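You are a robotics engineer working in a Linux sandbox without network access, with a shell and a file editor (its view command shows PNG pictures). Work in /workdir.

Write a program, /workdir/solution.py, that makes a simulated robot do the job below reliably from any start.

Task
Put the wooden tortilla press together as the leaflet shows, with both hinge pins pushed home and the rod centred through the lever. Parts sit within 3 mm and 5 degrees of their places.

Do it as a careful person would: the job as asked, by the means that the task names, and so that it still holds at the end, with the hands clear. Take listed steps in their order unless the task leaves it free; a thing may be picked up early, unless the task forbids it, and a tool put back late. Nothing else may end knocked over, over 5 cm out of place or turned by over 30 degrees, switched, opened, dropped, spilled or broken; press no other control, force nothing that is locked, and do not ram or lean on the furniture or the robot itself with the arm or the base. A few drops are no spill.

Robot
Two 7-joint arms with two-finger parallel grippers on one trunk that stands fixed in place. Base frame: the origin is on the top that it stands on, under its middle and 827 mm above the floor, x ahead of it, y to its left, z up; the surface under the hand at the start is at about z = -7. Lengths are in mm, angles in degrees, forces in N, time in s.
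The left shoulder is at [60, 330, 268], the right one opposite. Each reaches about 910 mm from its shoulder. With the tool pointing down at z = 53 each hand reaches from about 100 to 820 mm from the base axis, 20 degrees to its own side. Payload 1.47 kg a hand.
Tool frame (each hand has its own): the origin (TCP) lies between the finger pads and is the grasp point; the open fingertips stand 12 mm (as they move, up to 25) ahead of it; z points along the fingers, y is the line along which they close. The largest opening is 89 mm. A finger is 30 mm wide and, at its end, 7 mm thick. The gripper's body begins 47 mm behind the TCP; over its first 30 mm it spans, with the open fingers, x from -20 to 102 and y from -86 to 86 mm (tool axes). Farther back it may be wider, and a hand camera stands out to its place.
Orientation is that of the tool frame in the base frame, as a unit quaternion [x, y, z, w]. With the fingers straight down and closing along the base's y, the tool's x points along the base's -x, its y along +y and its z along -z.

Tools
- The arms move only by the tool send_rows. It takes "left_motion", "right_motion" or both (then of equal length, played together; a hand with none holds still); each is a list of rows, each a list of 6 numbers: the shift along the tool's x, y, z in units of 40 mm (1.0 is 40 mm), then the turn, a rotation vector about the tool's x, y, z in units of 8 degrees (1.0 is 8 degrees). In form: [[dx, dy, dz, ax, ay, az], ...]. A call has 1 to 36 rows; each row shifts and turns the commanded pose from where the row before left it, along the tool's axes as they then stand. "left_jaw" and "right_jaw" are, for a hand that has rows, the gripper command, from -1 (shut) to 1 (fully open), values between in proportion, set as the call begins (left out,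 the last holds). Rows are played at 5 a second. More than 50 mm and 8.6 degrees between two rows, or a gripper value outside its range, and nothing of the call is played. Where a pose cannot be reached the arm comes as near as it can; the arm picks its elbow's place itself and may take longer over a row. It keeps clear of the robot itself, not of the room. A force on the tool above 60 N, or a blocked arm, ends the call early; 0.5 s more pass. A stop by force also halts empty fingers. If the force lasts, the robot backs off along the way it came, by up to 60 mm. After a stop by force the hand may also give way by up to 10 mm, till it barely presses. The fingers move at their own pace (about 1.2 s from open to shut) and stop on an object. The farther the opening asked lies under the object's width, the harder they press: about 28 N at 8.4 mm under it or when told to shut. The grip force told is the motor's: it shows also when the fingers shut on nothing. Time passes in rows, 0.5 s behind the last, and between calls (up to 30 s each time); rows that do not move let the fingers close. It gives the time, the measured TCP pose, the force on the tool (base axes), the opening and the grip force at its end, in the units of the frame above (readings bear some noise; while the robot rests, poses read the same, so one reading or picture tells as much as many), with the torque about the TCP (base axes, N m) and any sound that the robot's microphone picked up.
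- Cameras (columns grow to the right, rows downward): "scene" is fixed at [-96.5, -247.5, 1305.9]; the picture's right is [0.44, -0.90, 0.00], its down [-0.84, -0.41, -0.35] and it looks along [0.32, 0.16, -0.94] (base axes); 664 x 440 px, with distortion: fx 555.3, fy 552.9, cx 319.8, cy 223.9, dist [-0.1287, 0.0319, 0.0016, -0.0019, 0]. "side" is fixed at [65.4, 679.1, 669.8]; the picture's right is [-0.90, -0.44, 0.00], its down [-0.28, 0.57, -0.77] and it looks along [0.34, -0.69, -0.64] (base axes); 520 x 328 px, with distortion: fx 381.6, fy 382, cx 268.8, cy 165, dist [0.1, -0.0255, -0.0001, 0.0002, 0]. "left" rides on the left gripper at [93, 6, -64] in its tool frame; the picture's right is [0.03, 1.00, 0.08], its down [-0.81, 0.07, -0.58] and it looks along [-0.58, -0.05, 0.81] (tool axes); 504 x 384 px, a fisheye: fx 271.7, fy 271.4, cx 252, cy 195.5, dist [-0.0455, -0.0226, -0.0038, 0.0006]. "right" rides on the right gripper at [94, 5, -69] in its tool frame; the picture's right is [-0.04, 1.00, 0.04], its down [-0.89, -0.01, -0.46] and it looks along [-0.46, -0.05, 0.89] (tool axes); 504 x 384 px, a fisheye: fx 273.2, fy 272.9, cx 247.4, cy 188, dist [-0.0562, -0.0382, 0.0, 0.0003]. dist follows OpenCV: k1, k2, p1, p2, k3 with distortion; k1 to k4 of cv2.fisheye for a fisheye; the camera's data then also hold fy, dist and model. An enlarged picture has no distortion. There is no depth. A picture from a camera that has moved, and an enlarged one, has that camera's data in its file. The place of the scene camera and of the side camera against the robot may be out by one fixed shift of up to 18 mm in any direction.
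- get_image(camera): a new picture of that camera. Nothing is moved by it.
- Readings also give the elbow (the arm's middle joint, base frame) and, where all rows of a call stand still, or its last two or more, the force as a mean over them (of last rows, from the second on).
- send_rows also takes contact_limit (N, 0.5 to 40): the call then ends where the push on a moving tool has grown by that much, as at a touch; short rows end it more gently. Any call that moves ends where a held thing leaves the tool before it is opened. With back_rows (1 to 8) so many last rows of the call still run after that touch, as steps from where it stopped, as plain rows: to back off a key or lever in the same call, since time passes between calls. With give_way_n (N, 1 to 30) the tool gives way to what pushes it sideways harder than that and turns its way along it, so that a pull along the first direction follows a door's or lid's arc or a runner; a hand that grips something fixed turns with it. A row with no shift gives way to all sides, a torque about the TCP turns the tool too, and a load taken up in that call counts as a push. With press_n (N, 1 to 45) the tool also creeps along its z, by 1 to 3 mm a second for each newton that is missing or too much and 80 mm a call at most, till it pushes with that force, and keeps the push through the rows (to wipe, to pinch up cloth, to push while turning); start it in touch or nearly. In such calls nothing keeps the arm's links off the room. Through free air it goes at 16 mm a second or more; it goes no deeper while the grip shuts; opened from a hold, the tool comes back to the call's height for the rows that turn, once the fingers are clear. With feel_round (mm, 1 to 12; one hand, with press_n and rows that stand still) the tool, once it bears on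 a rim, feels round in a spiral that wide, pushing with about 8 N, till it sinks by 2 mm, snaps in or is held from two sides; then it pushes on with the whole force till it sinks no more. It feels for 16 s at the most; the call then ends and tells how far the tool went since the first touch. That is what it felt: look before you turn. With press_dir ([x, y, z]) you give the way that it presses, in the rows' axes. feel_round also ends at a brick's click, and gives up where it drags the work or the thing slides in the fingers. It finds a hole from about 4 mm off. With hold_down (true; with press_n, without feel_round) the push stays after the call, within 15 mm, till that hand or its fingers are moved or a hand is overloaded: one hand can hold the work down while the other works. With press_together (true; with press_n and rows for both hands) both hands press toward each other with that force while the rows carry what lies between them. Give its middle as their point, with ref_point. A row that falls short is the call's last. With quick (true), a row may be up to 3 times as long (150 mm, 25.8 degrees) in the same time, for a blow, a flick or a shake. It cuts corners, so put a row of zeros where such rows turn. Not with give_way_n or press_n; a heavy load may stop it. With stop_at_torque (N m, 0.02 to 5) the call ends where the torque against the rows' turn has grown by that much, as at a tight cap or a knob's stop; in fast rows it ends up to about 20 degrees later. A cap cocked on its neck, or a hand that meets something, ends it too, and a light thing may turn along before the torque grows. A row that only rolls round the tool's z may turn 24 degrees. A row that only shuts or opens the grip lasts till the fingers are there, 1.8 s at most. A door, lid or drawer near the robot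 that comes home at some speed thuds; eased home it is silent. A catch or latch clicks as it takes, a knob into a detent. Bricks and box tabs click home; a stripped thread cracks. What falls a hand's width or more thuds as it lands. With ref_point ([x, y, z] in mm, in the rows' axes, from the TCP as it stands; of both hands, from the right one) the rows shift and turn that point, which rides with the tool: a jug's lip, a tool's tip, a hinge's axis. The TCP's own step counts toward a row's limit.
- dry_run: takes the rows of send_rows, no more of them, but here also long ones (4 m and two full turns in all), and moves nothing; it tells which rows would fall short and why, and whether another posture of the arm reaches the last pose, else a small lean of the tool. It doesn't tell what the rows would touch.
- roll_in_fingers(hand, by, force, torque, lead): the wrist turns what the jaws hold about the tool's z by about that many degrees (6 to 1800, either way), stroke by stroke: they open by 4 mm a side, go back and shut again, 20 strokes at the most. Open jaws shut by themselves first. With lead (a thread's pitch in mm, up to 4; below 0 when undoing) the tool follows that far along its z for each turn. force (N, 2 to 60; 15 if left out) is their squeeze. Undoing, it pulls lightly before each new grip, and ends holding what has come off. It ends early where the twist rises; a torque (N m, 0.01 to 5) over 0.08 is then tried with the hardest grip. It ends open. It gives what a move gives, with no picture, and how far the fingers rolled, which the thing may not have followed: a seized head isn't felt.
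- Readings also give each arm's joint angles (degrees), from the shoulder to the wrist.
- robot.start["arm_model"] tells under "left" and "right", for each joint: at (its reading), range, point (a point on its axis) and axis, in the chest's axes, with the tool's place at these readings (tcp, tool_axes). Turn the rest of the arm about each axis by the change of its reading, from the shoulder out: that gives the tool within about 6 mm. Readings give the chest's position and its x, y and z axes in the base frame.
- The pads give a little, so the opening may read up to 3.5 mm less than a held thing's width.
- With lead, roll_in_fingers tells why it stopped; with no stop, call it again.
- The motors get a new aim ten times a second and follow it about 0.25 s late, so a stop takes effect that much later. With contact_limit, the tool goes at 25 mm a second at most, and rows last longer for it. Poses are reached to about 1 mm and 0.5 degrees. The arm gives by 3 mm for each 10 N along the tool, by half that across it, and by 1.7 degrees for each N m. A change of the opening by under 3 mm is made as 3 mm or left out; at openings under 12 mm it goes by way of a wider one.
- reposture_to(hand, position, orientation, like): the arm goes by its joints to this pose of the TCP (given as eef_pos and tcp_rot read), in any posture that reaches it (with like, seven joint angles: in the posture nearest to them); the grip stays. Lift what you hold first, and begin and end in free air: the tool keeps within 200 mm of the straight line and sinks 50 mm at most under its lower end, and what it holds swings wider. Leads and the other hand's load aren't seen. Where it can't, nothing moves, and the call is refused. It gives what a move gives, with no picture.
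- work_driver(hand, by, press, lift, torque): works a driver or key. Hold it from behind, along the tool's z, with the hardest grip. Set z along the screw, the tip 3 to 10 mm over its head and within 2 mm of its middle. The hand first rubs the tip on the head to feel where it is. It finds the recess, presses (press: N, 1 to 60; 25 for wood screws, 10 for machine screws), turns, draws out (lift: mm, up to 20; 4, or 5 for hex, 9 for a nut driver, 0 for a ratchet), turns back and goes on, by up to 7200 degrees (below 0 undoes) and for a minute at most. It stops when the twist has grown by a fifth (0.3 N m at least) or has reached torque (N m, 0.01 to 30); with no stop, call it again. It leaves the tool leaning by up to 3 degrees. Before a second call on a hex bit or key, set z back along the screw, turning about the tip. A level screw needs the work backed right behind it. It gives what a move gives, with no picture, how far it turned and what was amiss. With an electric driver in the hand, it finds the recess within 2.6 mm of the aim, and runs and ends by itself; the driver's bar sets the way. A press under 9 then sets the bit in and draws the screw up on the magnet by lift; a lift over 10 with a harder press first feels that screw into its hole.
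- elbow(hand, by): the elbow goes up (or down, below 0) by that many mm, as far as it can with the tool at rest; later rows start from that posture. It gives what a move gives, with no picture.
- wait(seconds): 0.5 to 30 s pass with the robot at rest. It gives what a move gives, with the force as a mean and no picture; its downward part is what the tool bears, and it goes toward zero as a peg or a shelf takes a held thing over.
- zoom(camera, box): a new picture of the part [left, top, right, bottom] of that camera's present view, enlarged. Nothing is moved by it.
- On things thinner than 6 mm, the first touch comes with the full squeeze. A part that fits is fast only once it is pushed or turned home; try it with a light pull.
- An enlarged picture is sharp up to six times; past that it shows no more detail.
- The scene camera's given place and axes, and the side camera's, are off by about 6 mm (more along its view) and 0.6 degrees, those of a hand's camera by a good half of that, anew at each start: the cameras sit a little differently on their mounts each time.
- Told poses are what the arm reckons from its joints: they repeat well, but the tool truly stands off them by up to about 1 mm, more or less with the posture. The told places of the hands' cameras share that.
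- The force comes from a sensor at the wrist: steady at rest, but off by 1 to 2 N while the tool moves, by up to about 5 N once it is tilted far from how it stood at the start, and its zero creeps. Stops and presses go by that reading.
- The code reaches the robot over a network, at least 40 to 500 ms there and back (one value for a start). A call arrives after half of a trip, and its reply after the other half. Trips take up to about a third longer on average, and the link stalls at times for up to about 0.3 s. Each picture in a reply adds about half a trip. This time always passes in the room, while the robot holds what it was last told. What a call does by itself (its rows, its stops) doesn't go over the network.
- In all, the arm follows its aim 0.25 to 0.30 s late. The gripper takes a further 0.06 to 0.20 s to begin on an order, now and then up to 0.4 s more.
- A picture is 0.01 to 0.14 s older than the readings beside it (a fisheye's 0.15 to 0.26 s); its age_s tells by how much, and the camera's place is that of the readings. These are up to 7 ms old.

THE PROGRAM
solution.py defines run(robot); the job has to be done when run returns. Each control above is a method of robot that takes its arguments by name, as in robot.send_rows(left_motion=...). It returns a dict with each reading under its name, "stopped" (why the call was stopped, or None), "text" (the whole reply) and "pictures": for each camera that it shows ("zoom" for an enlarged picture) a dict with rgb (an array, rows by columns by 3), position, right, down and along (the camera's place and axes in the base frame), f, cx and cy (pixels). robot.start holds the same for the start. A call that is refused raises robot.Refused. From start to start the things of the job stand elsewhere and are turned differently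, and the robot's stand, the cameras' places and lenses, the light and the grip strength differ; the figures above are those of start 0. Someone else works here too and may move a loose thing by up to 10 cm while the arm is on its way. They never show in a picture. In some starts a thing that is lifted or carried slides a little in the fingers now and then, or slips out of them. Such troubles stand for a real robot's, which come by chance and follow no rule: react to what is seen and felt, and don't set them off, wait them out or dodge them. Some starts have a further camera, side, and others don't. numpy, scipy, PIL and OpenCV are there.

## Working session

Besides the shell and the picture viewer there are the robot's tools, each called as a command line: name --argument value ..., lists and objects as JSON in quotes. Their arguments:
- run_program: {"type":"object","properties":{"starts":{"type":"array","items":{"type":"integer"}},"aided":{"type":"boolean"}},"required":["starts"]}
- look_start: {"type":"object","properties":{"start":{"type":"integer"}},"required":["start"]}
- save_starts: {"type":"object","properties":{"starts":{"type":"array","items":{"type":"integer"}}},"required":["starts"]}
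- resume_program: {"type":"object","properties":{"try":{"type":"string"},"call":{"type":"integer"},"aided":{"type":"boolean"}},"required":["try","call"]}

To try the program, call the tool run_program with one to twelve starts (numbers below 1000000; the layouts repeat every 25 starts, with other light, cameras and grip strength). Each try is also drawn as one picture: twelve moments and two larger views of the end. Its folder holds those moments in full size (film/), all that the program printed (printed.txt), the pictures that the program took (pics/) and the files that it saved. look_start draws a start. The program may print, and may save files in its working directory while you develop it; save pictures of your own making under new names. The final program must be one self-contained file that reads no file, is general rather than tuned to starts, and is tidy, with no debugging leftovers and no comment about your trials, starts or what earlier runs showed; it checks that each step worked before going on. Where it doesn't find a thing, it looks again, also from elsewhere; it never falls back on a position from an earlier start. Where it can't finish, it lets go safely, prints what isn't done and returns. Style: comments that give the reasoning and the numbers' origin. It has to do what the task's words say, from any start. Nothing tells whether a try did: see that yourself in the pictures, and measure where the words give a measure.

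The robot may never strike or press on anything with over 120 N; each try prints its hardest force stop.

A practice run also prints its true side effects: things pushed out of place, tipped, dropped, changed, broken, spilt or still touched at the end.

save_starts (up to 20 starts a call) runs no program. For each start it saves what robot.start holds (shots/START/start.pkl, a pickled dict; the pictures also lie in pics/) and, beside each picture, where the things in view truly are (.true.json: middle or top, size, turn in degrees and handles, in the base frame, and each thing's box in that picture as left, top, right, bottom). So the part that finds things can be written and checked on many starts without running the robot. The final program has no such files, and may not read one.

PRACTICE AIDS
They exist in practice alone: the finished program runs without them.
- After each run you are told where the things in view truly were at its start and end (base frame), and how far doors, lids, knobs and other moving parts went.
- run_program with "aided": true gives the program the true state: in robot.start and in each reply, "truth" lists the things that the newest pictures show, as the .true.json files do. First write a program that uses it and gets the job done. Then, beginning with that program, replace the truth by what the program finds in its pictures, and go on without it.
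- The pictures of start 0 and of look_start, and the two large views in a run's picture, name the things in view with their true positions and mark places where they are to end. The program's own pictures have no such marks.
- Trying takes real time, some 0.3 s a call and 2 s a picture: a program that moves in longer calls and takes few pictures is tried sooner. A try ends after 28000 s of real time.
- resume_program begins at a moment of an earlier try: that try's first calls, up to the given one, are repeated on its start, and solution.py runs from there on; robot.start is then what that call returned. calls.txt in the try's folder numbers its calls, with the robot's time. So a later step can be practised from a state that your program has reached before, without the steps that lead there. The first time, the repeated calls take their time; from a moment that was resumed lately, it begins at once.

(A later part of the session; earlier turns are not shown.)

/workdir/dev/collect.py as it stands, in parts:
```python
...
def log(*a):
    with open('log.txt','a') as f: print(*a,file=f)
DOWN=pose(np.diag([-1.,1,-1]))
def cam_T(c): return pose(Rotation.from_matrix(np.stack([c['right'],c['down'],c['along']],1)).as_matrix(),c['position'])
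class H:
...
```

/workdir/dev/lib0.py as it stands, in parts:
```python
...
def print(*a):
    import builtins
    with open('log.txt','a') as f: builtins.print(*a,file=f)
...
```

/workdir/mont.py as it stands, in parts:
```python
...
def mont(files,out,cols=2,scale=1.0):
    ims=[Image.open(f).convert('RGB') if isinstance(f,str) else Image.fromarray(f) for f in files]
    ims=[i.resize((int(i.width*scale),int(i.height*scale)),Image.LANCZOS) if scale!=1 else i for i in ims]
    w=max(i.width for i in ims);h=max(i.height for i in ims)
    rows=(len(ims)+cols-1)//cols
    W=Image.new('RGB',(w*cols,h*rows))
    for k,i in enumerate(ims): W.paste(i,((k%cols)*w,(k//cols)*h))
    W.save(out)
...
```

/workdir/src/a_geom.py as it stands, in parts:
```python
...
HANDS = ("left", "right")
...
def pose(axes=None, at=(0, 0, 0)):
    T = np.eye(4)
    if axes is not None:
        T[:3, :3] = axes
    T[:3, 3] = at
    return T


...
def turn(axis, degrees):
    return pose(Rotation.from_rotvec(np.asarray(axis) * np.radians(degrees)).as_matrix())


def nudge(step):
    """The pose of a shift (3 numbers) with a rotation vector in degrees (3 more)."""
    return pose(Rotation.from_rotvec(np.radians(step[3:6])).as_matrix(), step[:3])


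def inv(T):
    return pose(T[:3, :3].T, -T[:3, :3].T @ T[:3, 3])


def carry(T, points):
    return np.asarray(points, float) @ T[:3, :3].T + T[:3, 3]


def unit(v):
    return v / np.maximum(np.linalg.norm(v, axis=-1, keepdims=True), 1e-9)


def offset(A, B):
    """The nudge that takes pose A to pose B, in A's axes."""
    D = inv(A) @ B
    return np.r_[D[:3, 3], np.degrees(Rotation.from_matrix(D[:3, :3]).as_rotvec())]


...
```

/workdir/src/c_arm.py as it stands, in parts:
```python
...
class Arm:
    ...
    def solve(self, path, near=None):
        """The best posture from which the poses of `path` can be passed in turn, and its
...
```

View /workdir/v/a.png

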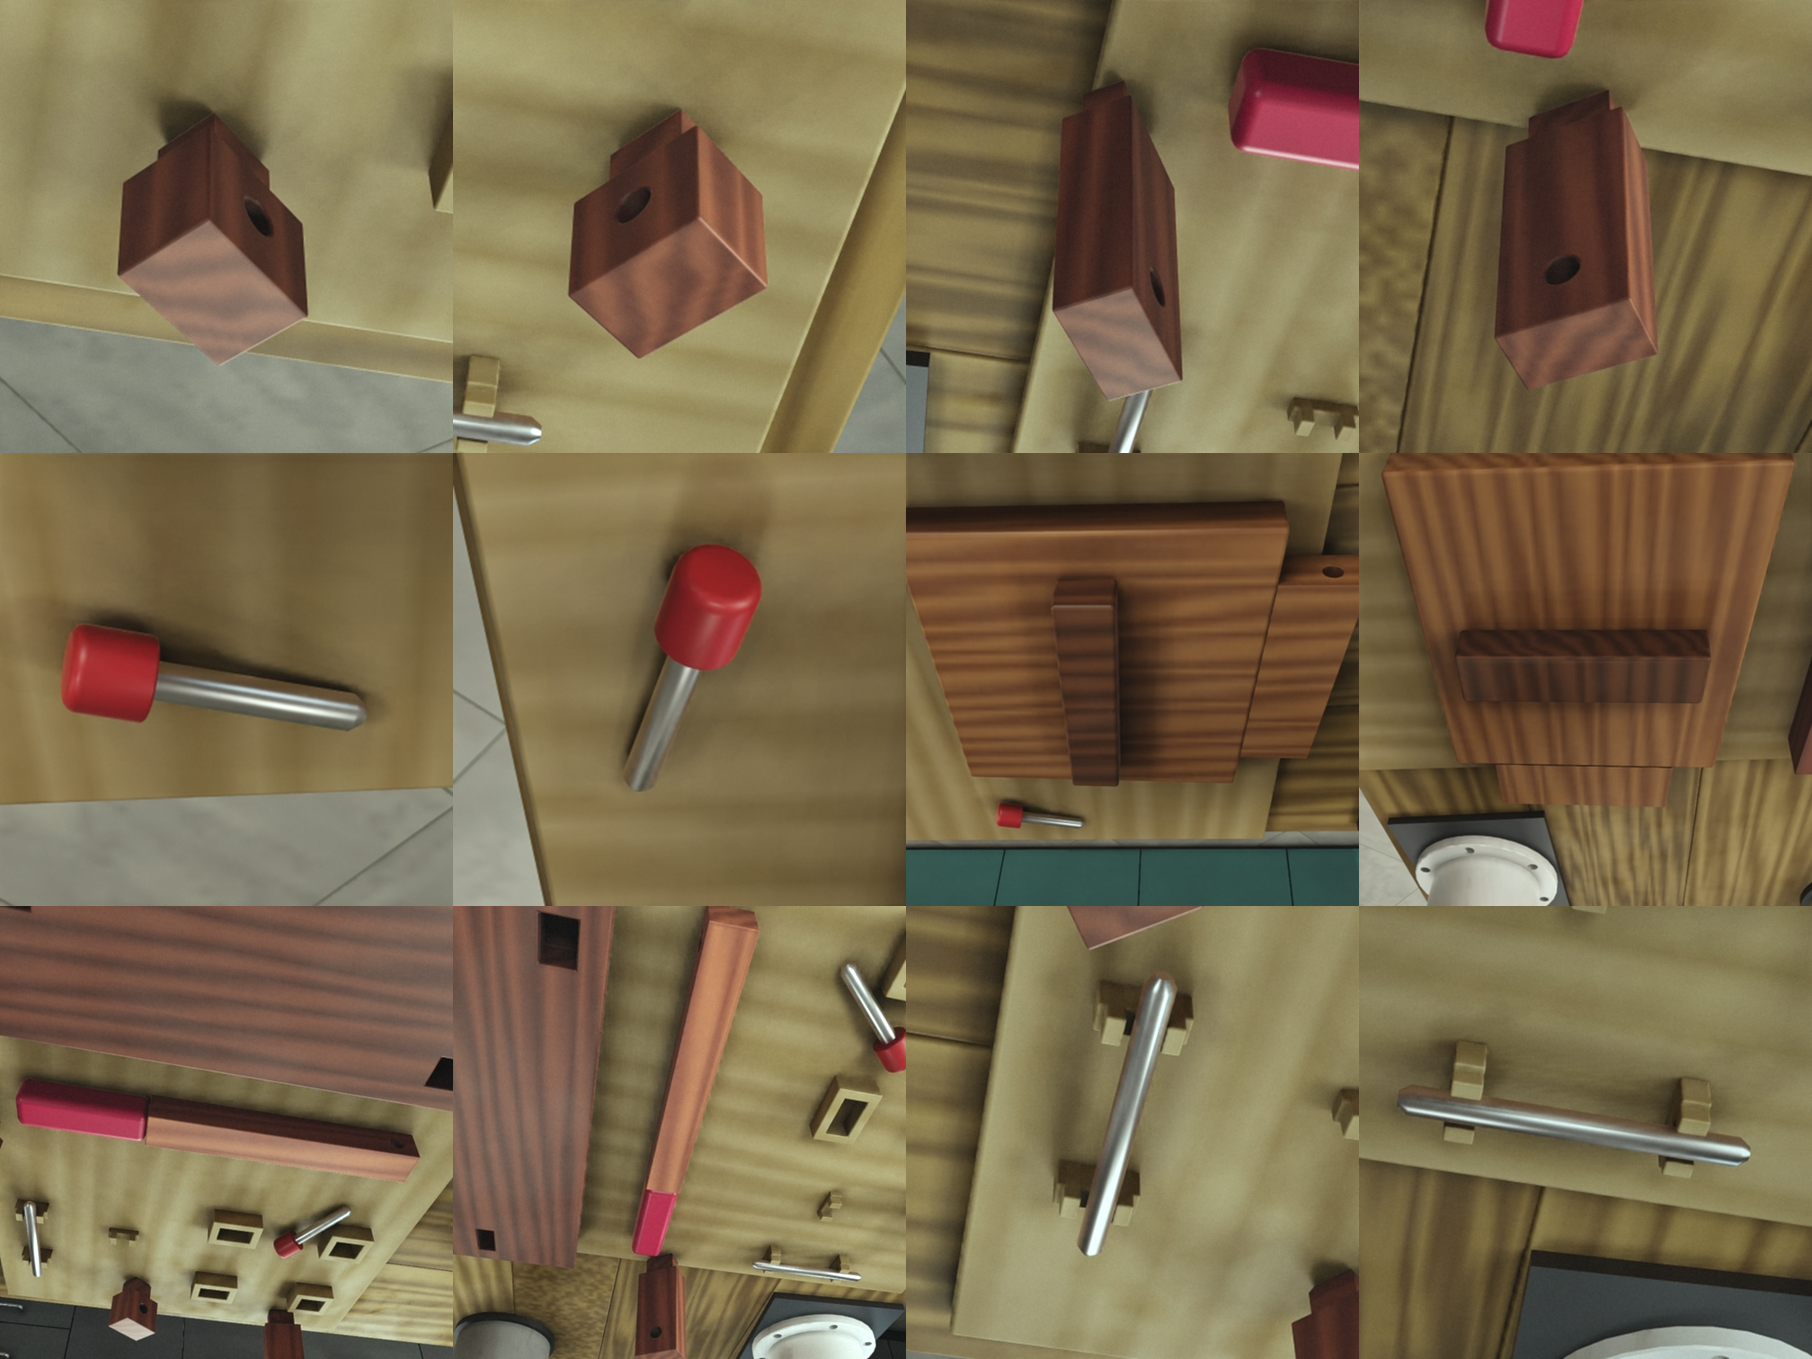

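```bash
cd /workdir; cat > src/b_shapes.py <<'E'


# ---------------------------------------------------------------------------
# Shapes
# ---------------------------------------------------------------------------

def box(x, y, z):
    """Low and high corner; each extent is (low, high), or one number for +- that much."""
    return np.array([(-e, e) if np.isscalar(e) else sorted(e) for e in (x, y, z)], float).T


def dots(start, end, spacing=1.2):
    """Points along a line, short of its ends, with the line's direction."""
    start, end = np.array(start, float), np.array(end, float)
    count = max(2, int(np.linalg.norm(end - start) / spacing) - 1)
    points = np.linspace(start, end, count + 2)[1:-1]
    return np.c_[points, np.tile(unit(end - start), (count, 1))]


def box_distance(points, boxes):
    """Signed distance of each point to the nearest of some boxes."""
    out = np.abs(points[..., None, :] - boxes.mean(1)) - (boxes[:, 1] - boxes[:, 0]) / 2
    return (np.linalg.norm(np.maximum(out, 0), axis=-1) + np.minimum(out.max(-1), 0)).min(-1)


def behind(points, eye, boxes):
    """Which points some boxes hide from the eye."""
    way = eye - points
    way = np.where(np.abs(way) < 1e-9, 1e-9, way)
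    t = (boxes[None] - points[:, None, None]) / way[:, None, None]
    enter, leave = t.min(2).max(2), t.max(2).min(2)
    return ((enter < leave) & (leave > 0) & (enter < 1)).any(1)


class Joinery:
    """A shape made of boxes. `bores` run along x: (half length, y, z, radius).
    `mortises` are flat boxes that mark rectangular openings in a top face."""

    def __init__(self, scale, boxes, bores=(), mortises=(), paint=None):
        self.boxes = np.array(boxes) * scale
        self.paint = paint and (paint[0], paint[1] * scale)
        found = [self._creases(b) for b in self.boxes]
        for low, high in np.array(mortises).reshape(-1, 2, 3) * scale:
            corners = [low, (high[0], low[1], low[2]), high, (low[0], high[1], low[2])]
            found += [dots(corners[i - 1], corners[i], 0.6) for i in range(4)]
        angle = np.radians(np.arange(0, 360, 10))
        for half, y, z, radius in np.array(bores).reshape(-1, 4) * scale:
            for x in (-half, half):
                found.append(np.c_[0 * angle + x, y + radius * np.cos(angle), z + radius * np.sin(angle),
                                   0 * angle, -np.sin(angle), np.cos(angle)])
        self.lines = np.vstack(found)

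    def _creases(self, corners):
        """A box's edges, less the stretches where it merges with another: round a real
        crease one or three of the four quadrants are wood."""
        found = []
        for axis, first, second in itertools.product(range(3), (0, 1), (0, 1)):
            u, v = (axis + 1) % 3, (axis + 2) % 3
            ends = corners.copy()
            ends[:, u], ends[:, v] = corners[first, u], corners[second, v]
            line = dots(*ends)
            filled = sum(box_distance(line[:, :3] + a * np.eye(3)[u] + b * np.eye(3)[v], self.boxes) < 0
                         for a in (-0.1, 0.1) for b in (-0.1, 0.1))
            found.append(line[filled % 2 == 1])
        return np.vstack(found)

    def outline(self, eye):
        """Rows of point and direction for the edges seen from the eye."""
        return self.lines[~behind(self.lines[:, :3], eye, self.boxes + [[0.02], [-0.02]])]


class Turned:
    """A shape turned about x, from its profile of (x, radius)."""

    def __init__(self, scale, profile, boxes, paint=None):
        self.profile = np.array(profile, float) * scale
        self.boxes = np.array(boxes) * scale
        self.paint = paint and (paint[0], paint[1] * scale)

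    def outline(self, eye):
        """The silhouette: where each cone of the profile turns away from the eye, and the
        arcs of the rims that join those lines."""
        away, bearing = np.hypot(eye[1], eye[2]), np.arctan2(eye[2], eye[1])
        steps = np.diff(self.profile, axis=0)
        x, radius = self.profile[:-1].T
        facing = (radius + steps[:, 1] / np.maximum(steps[:, 0], 1e-6) * (eye[0] - x)) / away
        limb = np.arccos(np.clip(facing, -1, 1))
        found = [np.empty((0, 6))]
        for i, side in itertools.product(range(len(steps)), (-1, 1)):
            angle = bearing + side * limb[i]
            if abs(facing[i]) < 1:
                found.append(dots(*[(a, r * np.cos(angle), r * np.sin(angle))
                                    for a, r in self.profile[i:i + 2]], 0.7))
            if i:
                count = int(abs(limb[i] - limb[i - 1]) * radius[i] / 0.5)
                arc = bearing + side * np.linspace(limb[i - 1], limb[i], count + 2)[1:-1]
                found.append(np.c_[0 * arc + x[i], radius[i] * np.cos(arc), radius[i] * np.sin(arc),
                                   0 * arc, -np.sin(arc), np.cos(arc)])
        lines = np.vstack(found)
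        ray = lines[:, None, :3] + unit(eye - lines[:, :3])[:, None] * np.arange(1, 60, 2.0)[:, None]
        skin = np.interp(ray[..., 0], *self.profile.T, left=0, right=0)
        return lines[(np.hypot(ray[..., 1], ray[..., 2]) > skin - 0.2).all(1)]


class Lines:
    """Edges that are always in sight."""

    paint = None

    def __init__(self, segments):
        self.lines = np.vstack([dots(a, b, 0.5) for a, b in segments])

    def outline(self, eye):
        return self.lines


class Thing:
    """A shape at a pose."""

    def __init__(self, kind, shape, T):
        self.kind, self.shape, self.T = kind, shape, T

    def distance(self, points):
        return box_distance(carry(inv(self.T), points), self.shape.boxes)

    def hides(self, points, eye):
        back = inv(self.T)
        return behind(carry(back, points), carry(back, eye), self.shape.boxes + [[0.3], [-0.3]])


RED, STEEL = 0, 1


def make_shapes(s):
    """The press's parts, measured in enlarged pictures. A kit's sizes all go with one
    factor s (1 for a 270 mm base). In the finished press all parts have the base's axes:
    x across, y toward the hinge, z up. Each origin is the middle of the part's extent."""
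    return {
        "base": Joinery(s, [box(90, 135, 15)], mortises=[
            box((side * a, side * b), y, (15, 15)) for side in (-1, 1)
            for a, b, y in ((59.4, 76.6, (100.1, 121.5)), (16.2, 29.5, (-124.6, -99.2)))]),
        "short post": Joinery(s, [box(12, 17, (-6, 24)), box(8, 10, (-24, -6))], [(12, 0, 6, 4.6)]),
        "tall post": Joinery(s, [box(10, 17, (-28, 46)), box(6, 12, (-46, -28))], [(10, 0, 29, 4.6)]),
        "plate": Joinery(s, [box(80, (-104.5, 65), (-23, 1)), box(55, (65, 104.5), (-23, 1)),
                             box(60, (-35, -7), (1, 23))], [(55, 89.5, -11, 4.6)]),
        "lever": Joinery(s, [box(11.5, 123.5, 11)], [(11.5, -109, 0, 4.6)],
                         paint=(RED, box(8, (58, 119), (11, 11)))),
        "pin": Turned(s, [(-33, 0), (-33, 6.5), (-32.3, 8.3), (-30.5, 9), (-15, 9), (-15, 4), (30, 4),
                          (33, 1.5), (33, 0)],
                      [box((-33, -15), 9, 9), box((-15, 33), 4, 4)], (RED, box((-30, -18), 6, 0))),
        "rod": Turned(s, [(-47, 0), (-47, 1.5), (-44, 4), (44, 4), (47, 1.5), (47, 0)],
                      [box(47, 4, 4)], (STEEL, box(42, 2, 0))),
        "board": Joinery(s, [box(390, 165, (-10, 0))]),
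    }


def fingertip(width):
    """How far the fingertips stand ahead of the TCP: they swing on 52 mm links that are
    upright at an opening of 20 mm."""
    return 25.3 - 52 + np.sqrt(52 ** 2 - (width / 2 - 10) ** 2)


def finger_boxes(width):
    """Pads, their backing, and the links up to the gripper's body, in the tool frame."""
    w, tip = width / 2, fingertip(width)
    return np.array([b for side in (-1, 1) for b in (
        box(15.3, (side * w, side * (w + 7.5)), (tip - 39, tip)),
        box(8, (side * w, side * (w + 15)), (tip - 45, tip - 9)),
        box(14, (side * w, side * (w + 17)), (tip - 75, tip - 39)),
        box(8, (side * w, side * (w + 28)), (tip - 80, tip - 46)),
        box(8, (side * w, side * min(w + 51, 87)), (tip - 90, tip - 56)))])


def open_finger_outline(width):
    """The open fingers' silhouette as a hand camera sees it (tool frame), fitted once
    together with views of the base from many sides."""
    def at(x, y, z, side):
        return x, side * (width / 2 + y), z
    return Lines([(at(*a, side), at(*b, side)) for side in (-1, 1) for a, b in (
        ((15, 7.77, 8.5), (15, 7.77, 1.5)), ((6.88, 14.82, -1.5), (6.88, 14.82, -17.5)),
        ((10, 0.86, 12.18), (-10, 0.86, 12.18)), ((-16.36, 0.86, 7.5), (-16.36, 0.86, -12.5)),
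        ((14.18, 2.4, 11.66), (14.18, 7.2, 11.66)))])
E
cat > src/d_vision.py <<'E'


# ---------------------------------------------------------------------------
# Fitting shapes to the edges in pictures
# ---------------------------------------------------------------------------

def camera_pose(picture):
    axes = np.stack([picture["right"], picture["down"], picture["along"]], 1)
    return pose(Rotation.from_matrix(axes).as_matrix(), picture["position"])


class View:
    """An enlarged (so undistorted) picture from a hand's camera."""

    # Brightness and two colour differences of the logarithm: shade drops out of the last
    # two, and they count double because the wood's grain is mostly in the first.
    MIX = np.array([[0.3, 0.5, 0.2], [2.0, -2.0, 0.0], [0.0, 1.2, -1.2]], np.float32)

    def __init__(self, picture, tool, mount, width):
        self.tool, self.T, self.width = tool, tool @ mount, width
        self.f = picture["f"]
        self.centre = np.array([picture["cx"], picture["cy"]]) - 0.5  # told from the pixel's corner
        self.rgb = picture["rgb"]
        self.image = np.log(self.rgb.astype(np.float32) + 15) @ self.MIX.T

    def pixels(self, points):
        p = carry(inv(self.T), points)
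        return p[..., :2] / np.maximum(p[..., 2:], 1.0) * self.f + self.centre

    def shows(self, points, others=(), fingers=True):
        """Which points are in the frame and hidden neither by a finger nor by a thing."""
        uv = self.pixels(points)
        seen = ((uv > 5) & (uv < np.array(self.image.shape[1::-1]) - 6)).all(1)
        eye, back = self.T[:3, 3], inv(self.tool)
        if fingers:
            body = box((-20, 32), 51, (-90, -46))
            gripper = np.r_[finger_boxes(self.width) + [[-0.4], [0.4]], [body]]
            seen[seen] = ~behind(carry(back, points[seen]), carry(back, eye), gripper)
        # Set out from 2 mm toward the eye, or a thing's own support would hide its foot.
        lifted = points + 2 * unit(eye - points)
        for thing in others:
            if seen.any():
                seen[seen] = ~thing.hides(lifted[seen], eye)
        return seen

    def sample(self, uv):
        grid = uv.reshape(len(uv), -1, 2).astype(np.float32)
        values = cv2.remap(self.image, grid, None, cv2.INTER_LINEAR, borderMode=cv2.BORDER_REPLICATE)
        return values.reshape(uv.shape[:-1] + (3,))


def paints(colours):
    """How red and how steel-grey colours are, 0 to 1. The reddest wood has about 2.3 times
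    as much red as green, the paint 3 times and more; no wood is colourless."""
    red = np.clip(colours[..., 1] - np.maximum(colours[..., 2], 0) - 1.0, 0, 1)
    steel = np.clip(1.5 - (np.abs(colours[..., 1]) / 2 + np.abs(colours[..., 2])) / 0.25, 0, 1)
    return np.stack([red, steel], -1)


class Evidence:
    """For points on a shape's outline, how sharp an edge the pictures show at each
    distance across it."""

    def __init__(self, shape, T, views, reach, others=(), most=260):
        self.bin = min(0.1, reach / 30)
        self.across = np.arange(-round(reach / self.bin), round(reach / self.bin) + 1) * self.bin
        parts = [self._look(shape, T, view, reach, others, most) for view in views]
        parts = [p for p in parts if p] or [(np.empty((0, 3)),) * 2 + (np.empty(0), np.empty((0, len(self.across))))]
        self.points, self.normals, self.pixel, self.edges = (np.concatenate(p) for p in zip(*parts))

    def _look(self, shape, T, view, reach, others, most):
        eye = carry(inv(T), view.T[:3, 3])
        lines = shape.outline(eye)
        lines = lines[view.shows(carry(T, lines[:, :3]), others, not isinstance(shape, Lines))]
        normals = np.cross(unit(lines[:, :3] - eye), lines[:, 3:])
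        keep = np.flatnonzero(np.linalg.norm(normals, axis=1) > 0.25)  # not seen end on
        if len(keep) < 6:
            return None
        keep = keep[np.linspace(0, len(keep) - 1, min(most, len(keep))).astype(int)]
        points, normals = lines[keep, :3], unit(normals[keep])
        uv = view.pixels(carry(T, points))
        along = unit(view.pixels(carry(T, points + 0.1 * lines[keep, 3:])) - uv)
        across = along[:, ::-1] * [1, -1]
        per_mm = ((view.pixels(carry(T, points + 0.1 * normals)) - uv) * across).sum(1) / 0.1
        across, pixel = across * np.sign(per_mm)[:, None], 1 / np.abs(per_mm)
        span = int(reach / pixel.min()) + 7
        grid = uv[:, None, None] + np.arange(-span, span + 1)[:, None, None] * across[:, None, None] \
            + np.arange(-3, 4, 1.5)[:, None] * along[:, None, None]
        profile = view.sample(grid).mean(2)
        # Grain and shadows are soft: what is as steep at three times the blur is no edge.
        fine, soft = (np.linalg.norm(gaussian_filter1d(profile, blur, axis=1, order=1, mode="nearest"), axis=2)
                      for blur in (0.9, 2.7))
        before, here, after = fine[:, :-2], fine[:, 1:-1], fine[:, 2:]
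        i, k = np.nonzero((here >= before) & (here > after))
        bend = np.minimum(before[i, k] - 2 * here[i, k] + after[i, k], -1e-9)
        place = (k + 1 - span + 0.5 * (before[i, k] - after[i, k]) / bend) * pixel[i]
        sharp = np.maximum(here[i, k] - soft[i, k + 1], 0) ** 2
        column = np.round((place - self.across[0]) / self.bin).astype(int)
        inside = (column >= 0) & (column < len(self.across))
        edges = np.zeros((len(points), len(self.across)), np.float32)
        edges[i[inside], column[inside]] = (sharp / (sharp + 0.02 ** 2))[inside]  # half at a 10 % step
        return points, normals, pixel, edges

    def slopes(self, about):
        """How far each point moves across its edge per mm, per degree and per % of size."""
        arm = self.points - about
        return np.c_[self.normals, np.radians(np.cross(arm, self.normals)), (arm * self.normals).sum(1) / 100]

    def near(self, tolerance):
        return maximum_filter1d(self.edges, 2 * round(tolerance / self.bin) + 1, axis=1)

    def score(self, tolerance):
        """The share of the outline that lies on edges, less the share that would by chance."""
        if len(self.points) < 15:
            return 0.0
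        near = self.near(tolerance)
        chance = near[:, np.abs(self.across) > 2 * tolerance].mean()
        return float((near[:, len(self.across) // 2].mean() - chance) / (1 - chance))

    def search(self, slopes, random):
        """The step, in units of its spread, that puts most points on edges: a cloud of
        guesses that is drawn together round its best."""
        some = np.linspace(0, len(slopes) - 1, min(450, len(slopes))).astype(int)
        moves = (slopes[some] / self.bin).astype(np.float32)
        size = np.sqrt((slopes ** 2).sum(1).mean())
        guesses = random.normal(size=(4000, slopes.shape[1]))
        guesses[0] = 0
        for scatter in (0.4, 0.25, 0.15, 0.08, 0.04):
            tolerance = max(0.6 * scatter * size, 0.7 * np.median(self.pixel))
            table = gaussian_filter1d(self.near(tolerance)[some], tolerance / self.bin / 2, axis=1)
            table[:, [0, -1]] = table.mean(1, keepdims=True)
            columns = guesses.astype(np.float32) @ moves.T + len(self.across) / 2
            columns = np.clip(columns, 0, len(self.across) - 1).astype(np.int32)
            merit = table[np.arange(len(some)), columns].mean(1) - 0.002 * (guesses ** 2).sum(1)
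            best = guesses[np.argsort(-merit)[:40]]
            guesses = np.repeat(best, 30, 0)
            guesses += scatter * random.normal(size=guesses.shape) * random.random((len(guesses), 1))
        return best[0]

    def settle(self, slopes, step, home, window):
        """Robust least squares from `step` onto the nearest edges, held lightly at `home`."""
        rows = np.arange(len(slopes))
        for narrow in (1.0, 0.7, 0.5, 0.4):
            width = np.maximum(window * narrow, self.pixel)
            off = self.across - (slopes @ step)[:, None]
            column = (self.edges * np.exp(-0.5 * (off / width[:, None]) ** 2)).argmax(1)
            found, sharp = self.across[column], self.edges[rows, column]
            for _ in range(3):
                # Neighbouring points err alike, so each counts as if good to 0.5 mm + 2 pixels.
                weight = sharp / (1 + ((found - slopes @ step) / width) ** 2) ** 2 / (0.5 + 2 * self.pixel) ** 2
                step = np.linalg.solve((slopes.T * weight) @ slopes + np.eye(len(step)),
                                       (slopes.T * weight) @ found + home)
        return step


def freedom(T, frame, shifts, turns, size=0.0):
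    """Spreads (mm along and degrees about the axes of `frame`, % of size) as the columns
    of the steps that a shape at pose T may take."""
    axes = T[:3, :3].T @ frame[:3, :3]
    steps = np.zeros((7, 7))
    steps[:3, :3], steps[3:6, 3:6], steps[6, 6] = axes * shifts, axes * turns, size
    return steps


def fit(shape, T, views, spread, others=(), about=(0, 0, 0), tolerance=0.6, search=True, most=260):
    """Move a shape from pose T, within `spread` about its point `about`, onto the edges in
    the views. Gives its pose, its score (0 chance, 1 all edges there) and a size factor."""
    random = np.random.default_rng(0)
    gone, about, size = np.zeros(spread.shape[1]), np.array(about, float), 1.0
    for rough in ([True] if search else []) + [False]:
        reach = 5 * tolerance + (3 * np.abs(spread[:3]).max() + 1.5 * np.abs(spread[3:6]).max()) * rough
        seen = Evidence(shape, T, views, reach, others, most)
        if len(seen.points) < 15:
            return T, 0.0, 1.0
        slopes = seen.slopes(about) @ spread
        step = seen.search(slopes, random) if rough else np.r_[np.zeros(len(gone) - 1), gone[-1]]
        step = seen.settle(slopes, step, -np.r_[gone[:-1], 0], 1.6 * tolerance)
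        move = spread @ step
        T, size = T @ pose(at=about) @ nudge(move) @ pose(at=-about), 1 + move[6] / 100
        gone = np.r_[gone[:-1] + step[:-1], step[-1]]
    return T, Evidence(shape, T, views, 6 * tolerance, others, most).score(tolerance), size


def painted(shape, T, views, others=()):
    """How well the shape's red or steel patch shows its colour, 0 to 1."""
    which, patch = shape.paint
    points = carry(T, np.linspace(*patch, 9))
    values = [paints(v.sample(v.pixels(points)))[v.shows(points, others), which] for v in views]
    values = np.concatenate(values)
    return float(values.mean()) if len(values) else 0.0
E
cat > dev/base.py <<'E'
import pickle,sys,json,glob,time,os
os.environ['OMP_NUM_THREADS']='1';os.environ['OPENBLAS_NUM_THREADS']='1'
sys.path.insert(0,'/workdir');from mont import mont
for f in sorted(glob.glob('/workdir/src/[a-y]_*.py')): exec(compile(open(f).read(),f,'exec'))
np.set_printoptions(suppress=True,linewidth=170,precision=2)
I4=np.eye(4)
def readT(r,h): return pose(Rotation.from_quat(r[h+'_tcp_rot']).as_matrix(),r[h+'_eef_pos'])
KIND={'press base':'base','short hinge post':'short post','tall lever post':'tall post','hinge pin':'pin','pressing plate':'plate','press lever':'lever','lever rod':'rod','tortilla press board':'board','tortilla press leaflet':'leaflet'}
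def load(st,verbose=False):
    D=pickle.load(open(f'/workdir/runs/010_start{st}/data.pkl','rb'));d=D['data'];out=[]
    for h in HANDS:
        E=[e for e in d if e['h']==h]
        Ms=[inv(readT(e['read'],h))@camera_pose(e['pic']) for e in E]
        M0=Ms[0]@nudge(np.mean([offset(Ms[0],M) for M in Ms],0))
        F=[View(e['pic'],I4,M0,88.7) for e in E if e['tag']=='finger']
        T,sc,_=fit(open_finger_outline(88.7),I4,F,freedom(I4,M0,[2.5,2.5,5],[.3,.3,.3]),tolerance=.25)
        T,sc,_=fit(open_finger_outline(88.7),T,F,freedom(I4,M0,[.5,.5,1],[1,1,1]),tolerance=.2,search=False)
        M=inv(T)@M0
        if verbose: print(st,h,offset(M0,M),round(sc,2))
        for e in E:
            v=View(e['pic'],camera_pose(e['pic'])@inv(M0),M,88.7);v.tag=e['tag'];v.h=h;out.append(v)
    truth=json.load(open(f'/workdir/shots/{st}/pics/000_scene.true.json'))['things']
    return out,truth
def overlay(v,things,others=(),k=1):
    im=cv2.resize((255*(v.rgb/255.)**0.75).astype('u1'),None,fx=k,fy=k,interpolation=cv2.INTER_CUBIC)
    for t in things:
        L=carry(t.T,t.shape.outline(carry(inv(t.T),v.T[:3,3]))[:,:3]);L=L[v.shows(L,[o for o in others if o is not t],not isinstance(t.shape,Lines))]
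        for u in np.round((v.pixels(L)+.5)*k-.5).astype(int): im[u[1],u[0]]=(0,255,0)
    return im
E
cat > dev/dims.py <<'E'
exec(open('dev/base.py').read())
ims=[];DATA={}
for st in(0,1,9):
    V,tr=load(st,True);s=[t for t in tr if 'board' in t['name']][0]['size'][0]/780
    SH=make_shapes(s);seen=[]
    for v in V:
        t=v.tag
        if not isinstance(t,dict) or t in seen or t['tilt']==90: continue
        seen.append(t);k=KIND[t['name']];W=[w for w in V if w.tag==t]
        best=None
        for fl in(0,180):
            T0=pose(at=t['centre'])@turn(Z,t['yaw']+fl)@turn(Y,6 if k=='pin' else 0)
            r=fit(SH[k],T0,W,freedom(T0,I4,[1.5,1.5,1],[3,3,2] if k=='pin' else [.2,.2,1]))
            if best is None or r[1]>best[1]+.02: best=r+(fl,offset(T0,r[0]))
        print(st,k,len(W),round(best[1],2),best[3],best[4])
        for w in W:
            e=Evidence(SH[k],best[0],[w],3,most=900)
            col=(e.edges*np.exp(-.5*(e.across/1.2)**2)).argmax(1)
            DATA.setdefault(k,[]).append((e.points/s,e.normals,e.across[col]/s,e.edges[np.arange(len(col)),col]))
        if st==0 and k!='base': ims.append(overlay(W[0],[Thing(k,SH[k],best[0])],k=1.3))
mont(ims,'v/a.png',3)
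N=make_shapes(1)
for k,D in DATA.items():
    if k in('pin','rod'): continue
    P,n,d,w=(np.concatenate(a) for a in zip(*D));vid=np.concatenate([[i]*len(a[0]) for i,a in enumerate(D)])
    cols=[];names=[]
    B=N[k].boxes;vals=[np.unique(np.round(np.r_[B[:,:,a].ravel(),([59.4,76.6,16.2,29.5],[100.1,121.5,-124.6,-99.2],[])[a] if k=='base' else []],2)) for a in range(3)]
    on=np.stack([np.isclose((abs(P[:,a]) if a==0 else P[:,a])[:,None],vals[a],atol=1e-3).any(1) for a in range(3)],1)
    bore=on.sum(1)<2
    for a in range(3):
        sym=a==0 or (a==1 and 'post' in k)
        for v in vals[a]:
            if sym and v<0: continue
            m=np.isclose(abs(P[:,a]) if sym else P[:,a],v,atol=1e-3)&~bore
            cols.append(m*n[:,a]*(np.sign(P[:,a]) if sym else 1));names.append('xyz'[a]+str(v))
    if bore.sum()>9:
        c=(P[bore,1:].max(0)+P[bore,1:].min(0))/2
        cols+=[bore*n[:,1],bore*n[:,2],bore*(unit(P[:,1:]-c)*n[:,1:]).sum(1)];names+=['by','bz','br']
    J=np.stack(cols,1);m=J.shape[1]
    J=np.c_[J,np.hstack([np.c_[n,np.radians(np.cross(P,n))*.2]*(vid==i)[:,None] for i in range(len(D))])]
    x=np.zeros(J.shape[1])
    for sg in(2,1,1,.5,.5,.3,.3,.3):
        ww=w/(1+((d-J@x)/sg)**2)**2
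        x=np.linalg.solve((J.T*ww)@J+np.eye(len(x))*.5,(J.T*ww)@d)
    print(k,' '.join(f'{a}:{b:+.2f}' for a,b in zip(names,x)),'med',np.median(abs(d-J@x)).round(2))
E
time python3 dev/dims.py
```

```text
0 left [-0.35 -2.85 -1.   -0.05  0.26  0.17] 0.98
0 right [ 3.36  0.29  8.05  0.12 -0.02 -0.25] 0.9
0 base 4 0.87 0 [ 0.34  0.24 -1.09  0.02  0.05  0.24]
0 pin 4 0.81 180 [-0.41  0.22 -1.3  -0.03  0.17 -0.22]
0 plate 3 0.59 0 [-0.16  1.71 -1.82 -0.08 -0.03  0.26]
0 short post 3 0.53 0 [ 0.4  -0.1  -0.2   0.04  0.1   0.13]
0 tall post 3 0.77 0 [ 0.55  0.18 -0.35 -0.04  0.02 -0.27]
0 pin 3 0.75 180 [-0.79 -0.14 -0.34  0.    0.17  0.03]
0 lever 4 0.56 0 [-1.23  0.19 -0.13  0.02 -0.04 -0.59]
0 rod 3 0.67 0 [-0.59 -0.04 -0.05 -0.    0.01  0.08]
1 left [ 1.23  1.5  -9.22 -0.12  0.23  0.16] 0.98
1 right [-2.36 -0.69 -1.71  0.13 -0.01  0.37] 0.92
1 base 4 0.71 0 [ 0.56  0.41  0.46  0.04 -0.02 -0.09]
1 pin 3 0.77 180 [-0.37  1.18  0.97  0.03  0.18  0.2 ]
1 plate 3 0.46 0 [-1.16  1.26 -0.43  0.02  0.08 -0.16]
1 short post 3 0.58 0 [-1.45 -0.09 -1.64  0.01  0.01 -0.14]
1 tall post 4 0.52 0 [-0.27  0.63 -0.98  0.05 -0.06  0.57]
1 pin 3 0.64 180 [-0.08  0.16 -1.8  -0.05  1.31 -0.36]
1 lever 4 0.48 0 [-0.53  0.73 -0.69  0.05  0.03 -0.69]
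1 rod 3 0.53 0 [ 0.   -0.62 -1.68 -0.    0.02  0.2 ]
9 left [-2.02 -5.88  1.67  0.12  0.02 -0.32] 0.98
9 right [ 2.24  1.44  2.31  0.18 -0.08 -0.28] 0.97
9 base 4 0.87 0 [-0.89 -0.2  -0.31  0.07  0.07 -0.4 ]
9 pin 3 0.87 180 [-1.51 -0.32 -0.15  0.03  1.1   0.22]
9 plate 3 0.54 0 [-0.31  0.92 -0.75 -0.   -0.08 -0.37]
9 tall post 3 0.8 0 [0.68 0.8  0.46 0.01 0.02 0.93]
9 pin 3 0.84 180 [-0.3   0.1   0.07  0.03  0.41  0.22]
9 lever 4 0.59 0 [ 0.06  0.63  0.08 -0.   -0.05  0.11]
9 rod 3 0.57 0 [-0.19  0.57  0.36 -0.   -0.02  0.11]
base x16.2:+0.13 x29.5:-0.32 x59.4:+0.21 x76.6:-0.20 x90.0:-0.21 y-135.0:+0.12 y-124.6:+0.15 y-99.2:-0.15 y100.1:-0.12 y121.5:-0.68 y135.0:+0.21 z-15.0:+0.88 z15.0:-0.22 med 0.11
plate x55.0:+0.33 x60.0:-0.07 x80.0:-0.08 y-104.5:-0.56 y-35.0:+0.85 y-7.0:+0.26 y65.0:-0.81 y104.5:-0.57 z-23.0:+1.43 z1.0:-0.59 z23.0:-0.79 by:+0.12 bz:+1.56 br:-0.24 med 0.15
short post x8.0:-0.06 x12.0:-0.19 y10.0:+0.02 y17.0:-0.27 z-24.0:+1.94 z-6.0:-0.57 z24.0:-0.78 by:-0.05 bz:+0.76 br:+0.18 med 0.11
tall post x6.0:+0.05 x10.0:-0.15 y12.0:-0.07 y17.0:-0.23 z-46.0:+2.06 z-28.0:-0.28 z46.0:-0.53 by:+0.08 bz:+0.26 br:-0.07 med 0.11
lever x11.5:-0.26 y-123.5:+0.35 y123.5:-1.49 z-11.0:-0.22 z11.0:-0.46 by:-1.15 bz:+0.28 br:-0.40 med 0.18
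real	0m8.066s
user	0m7.732s
sys	0m0.384s
```

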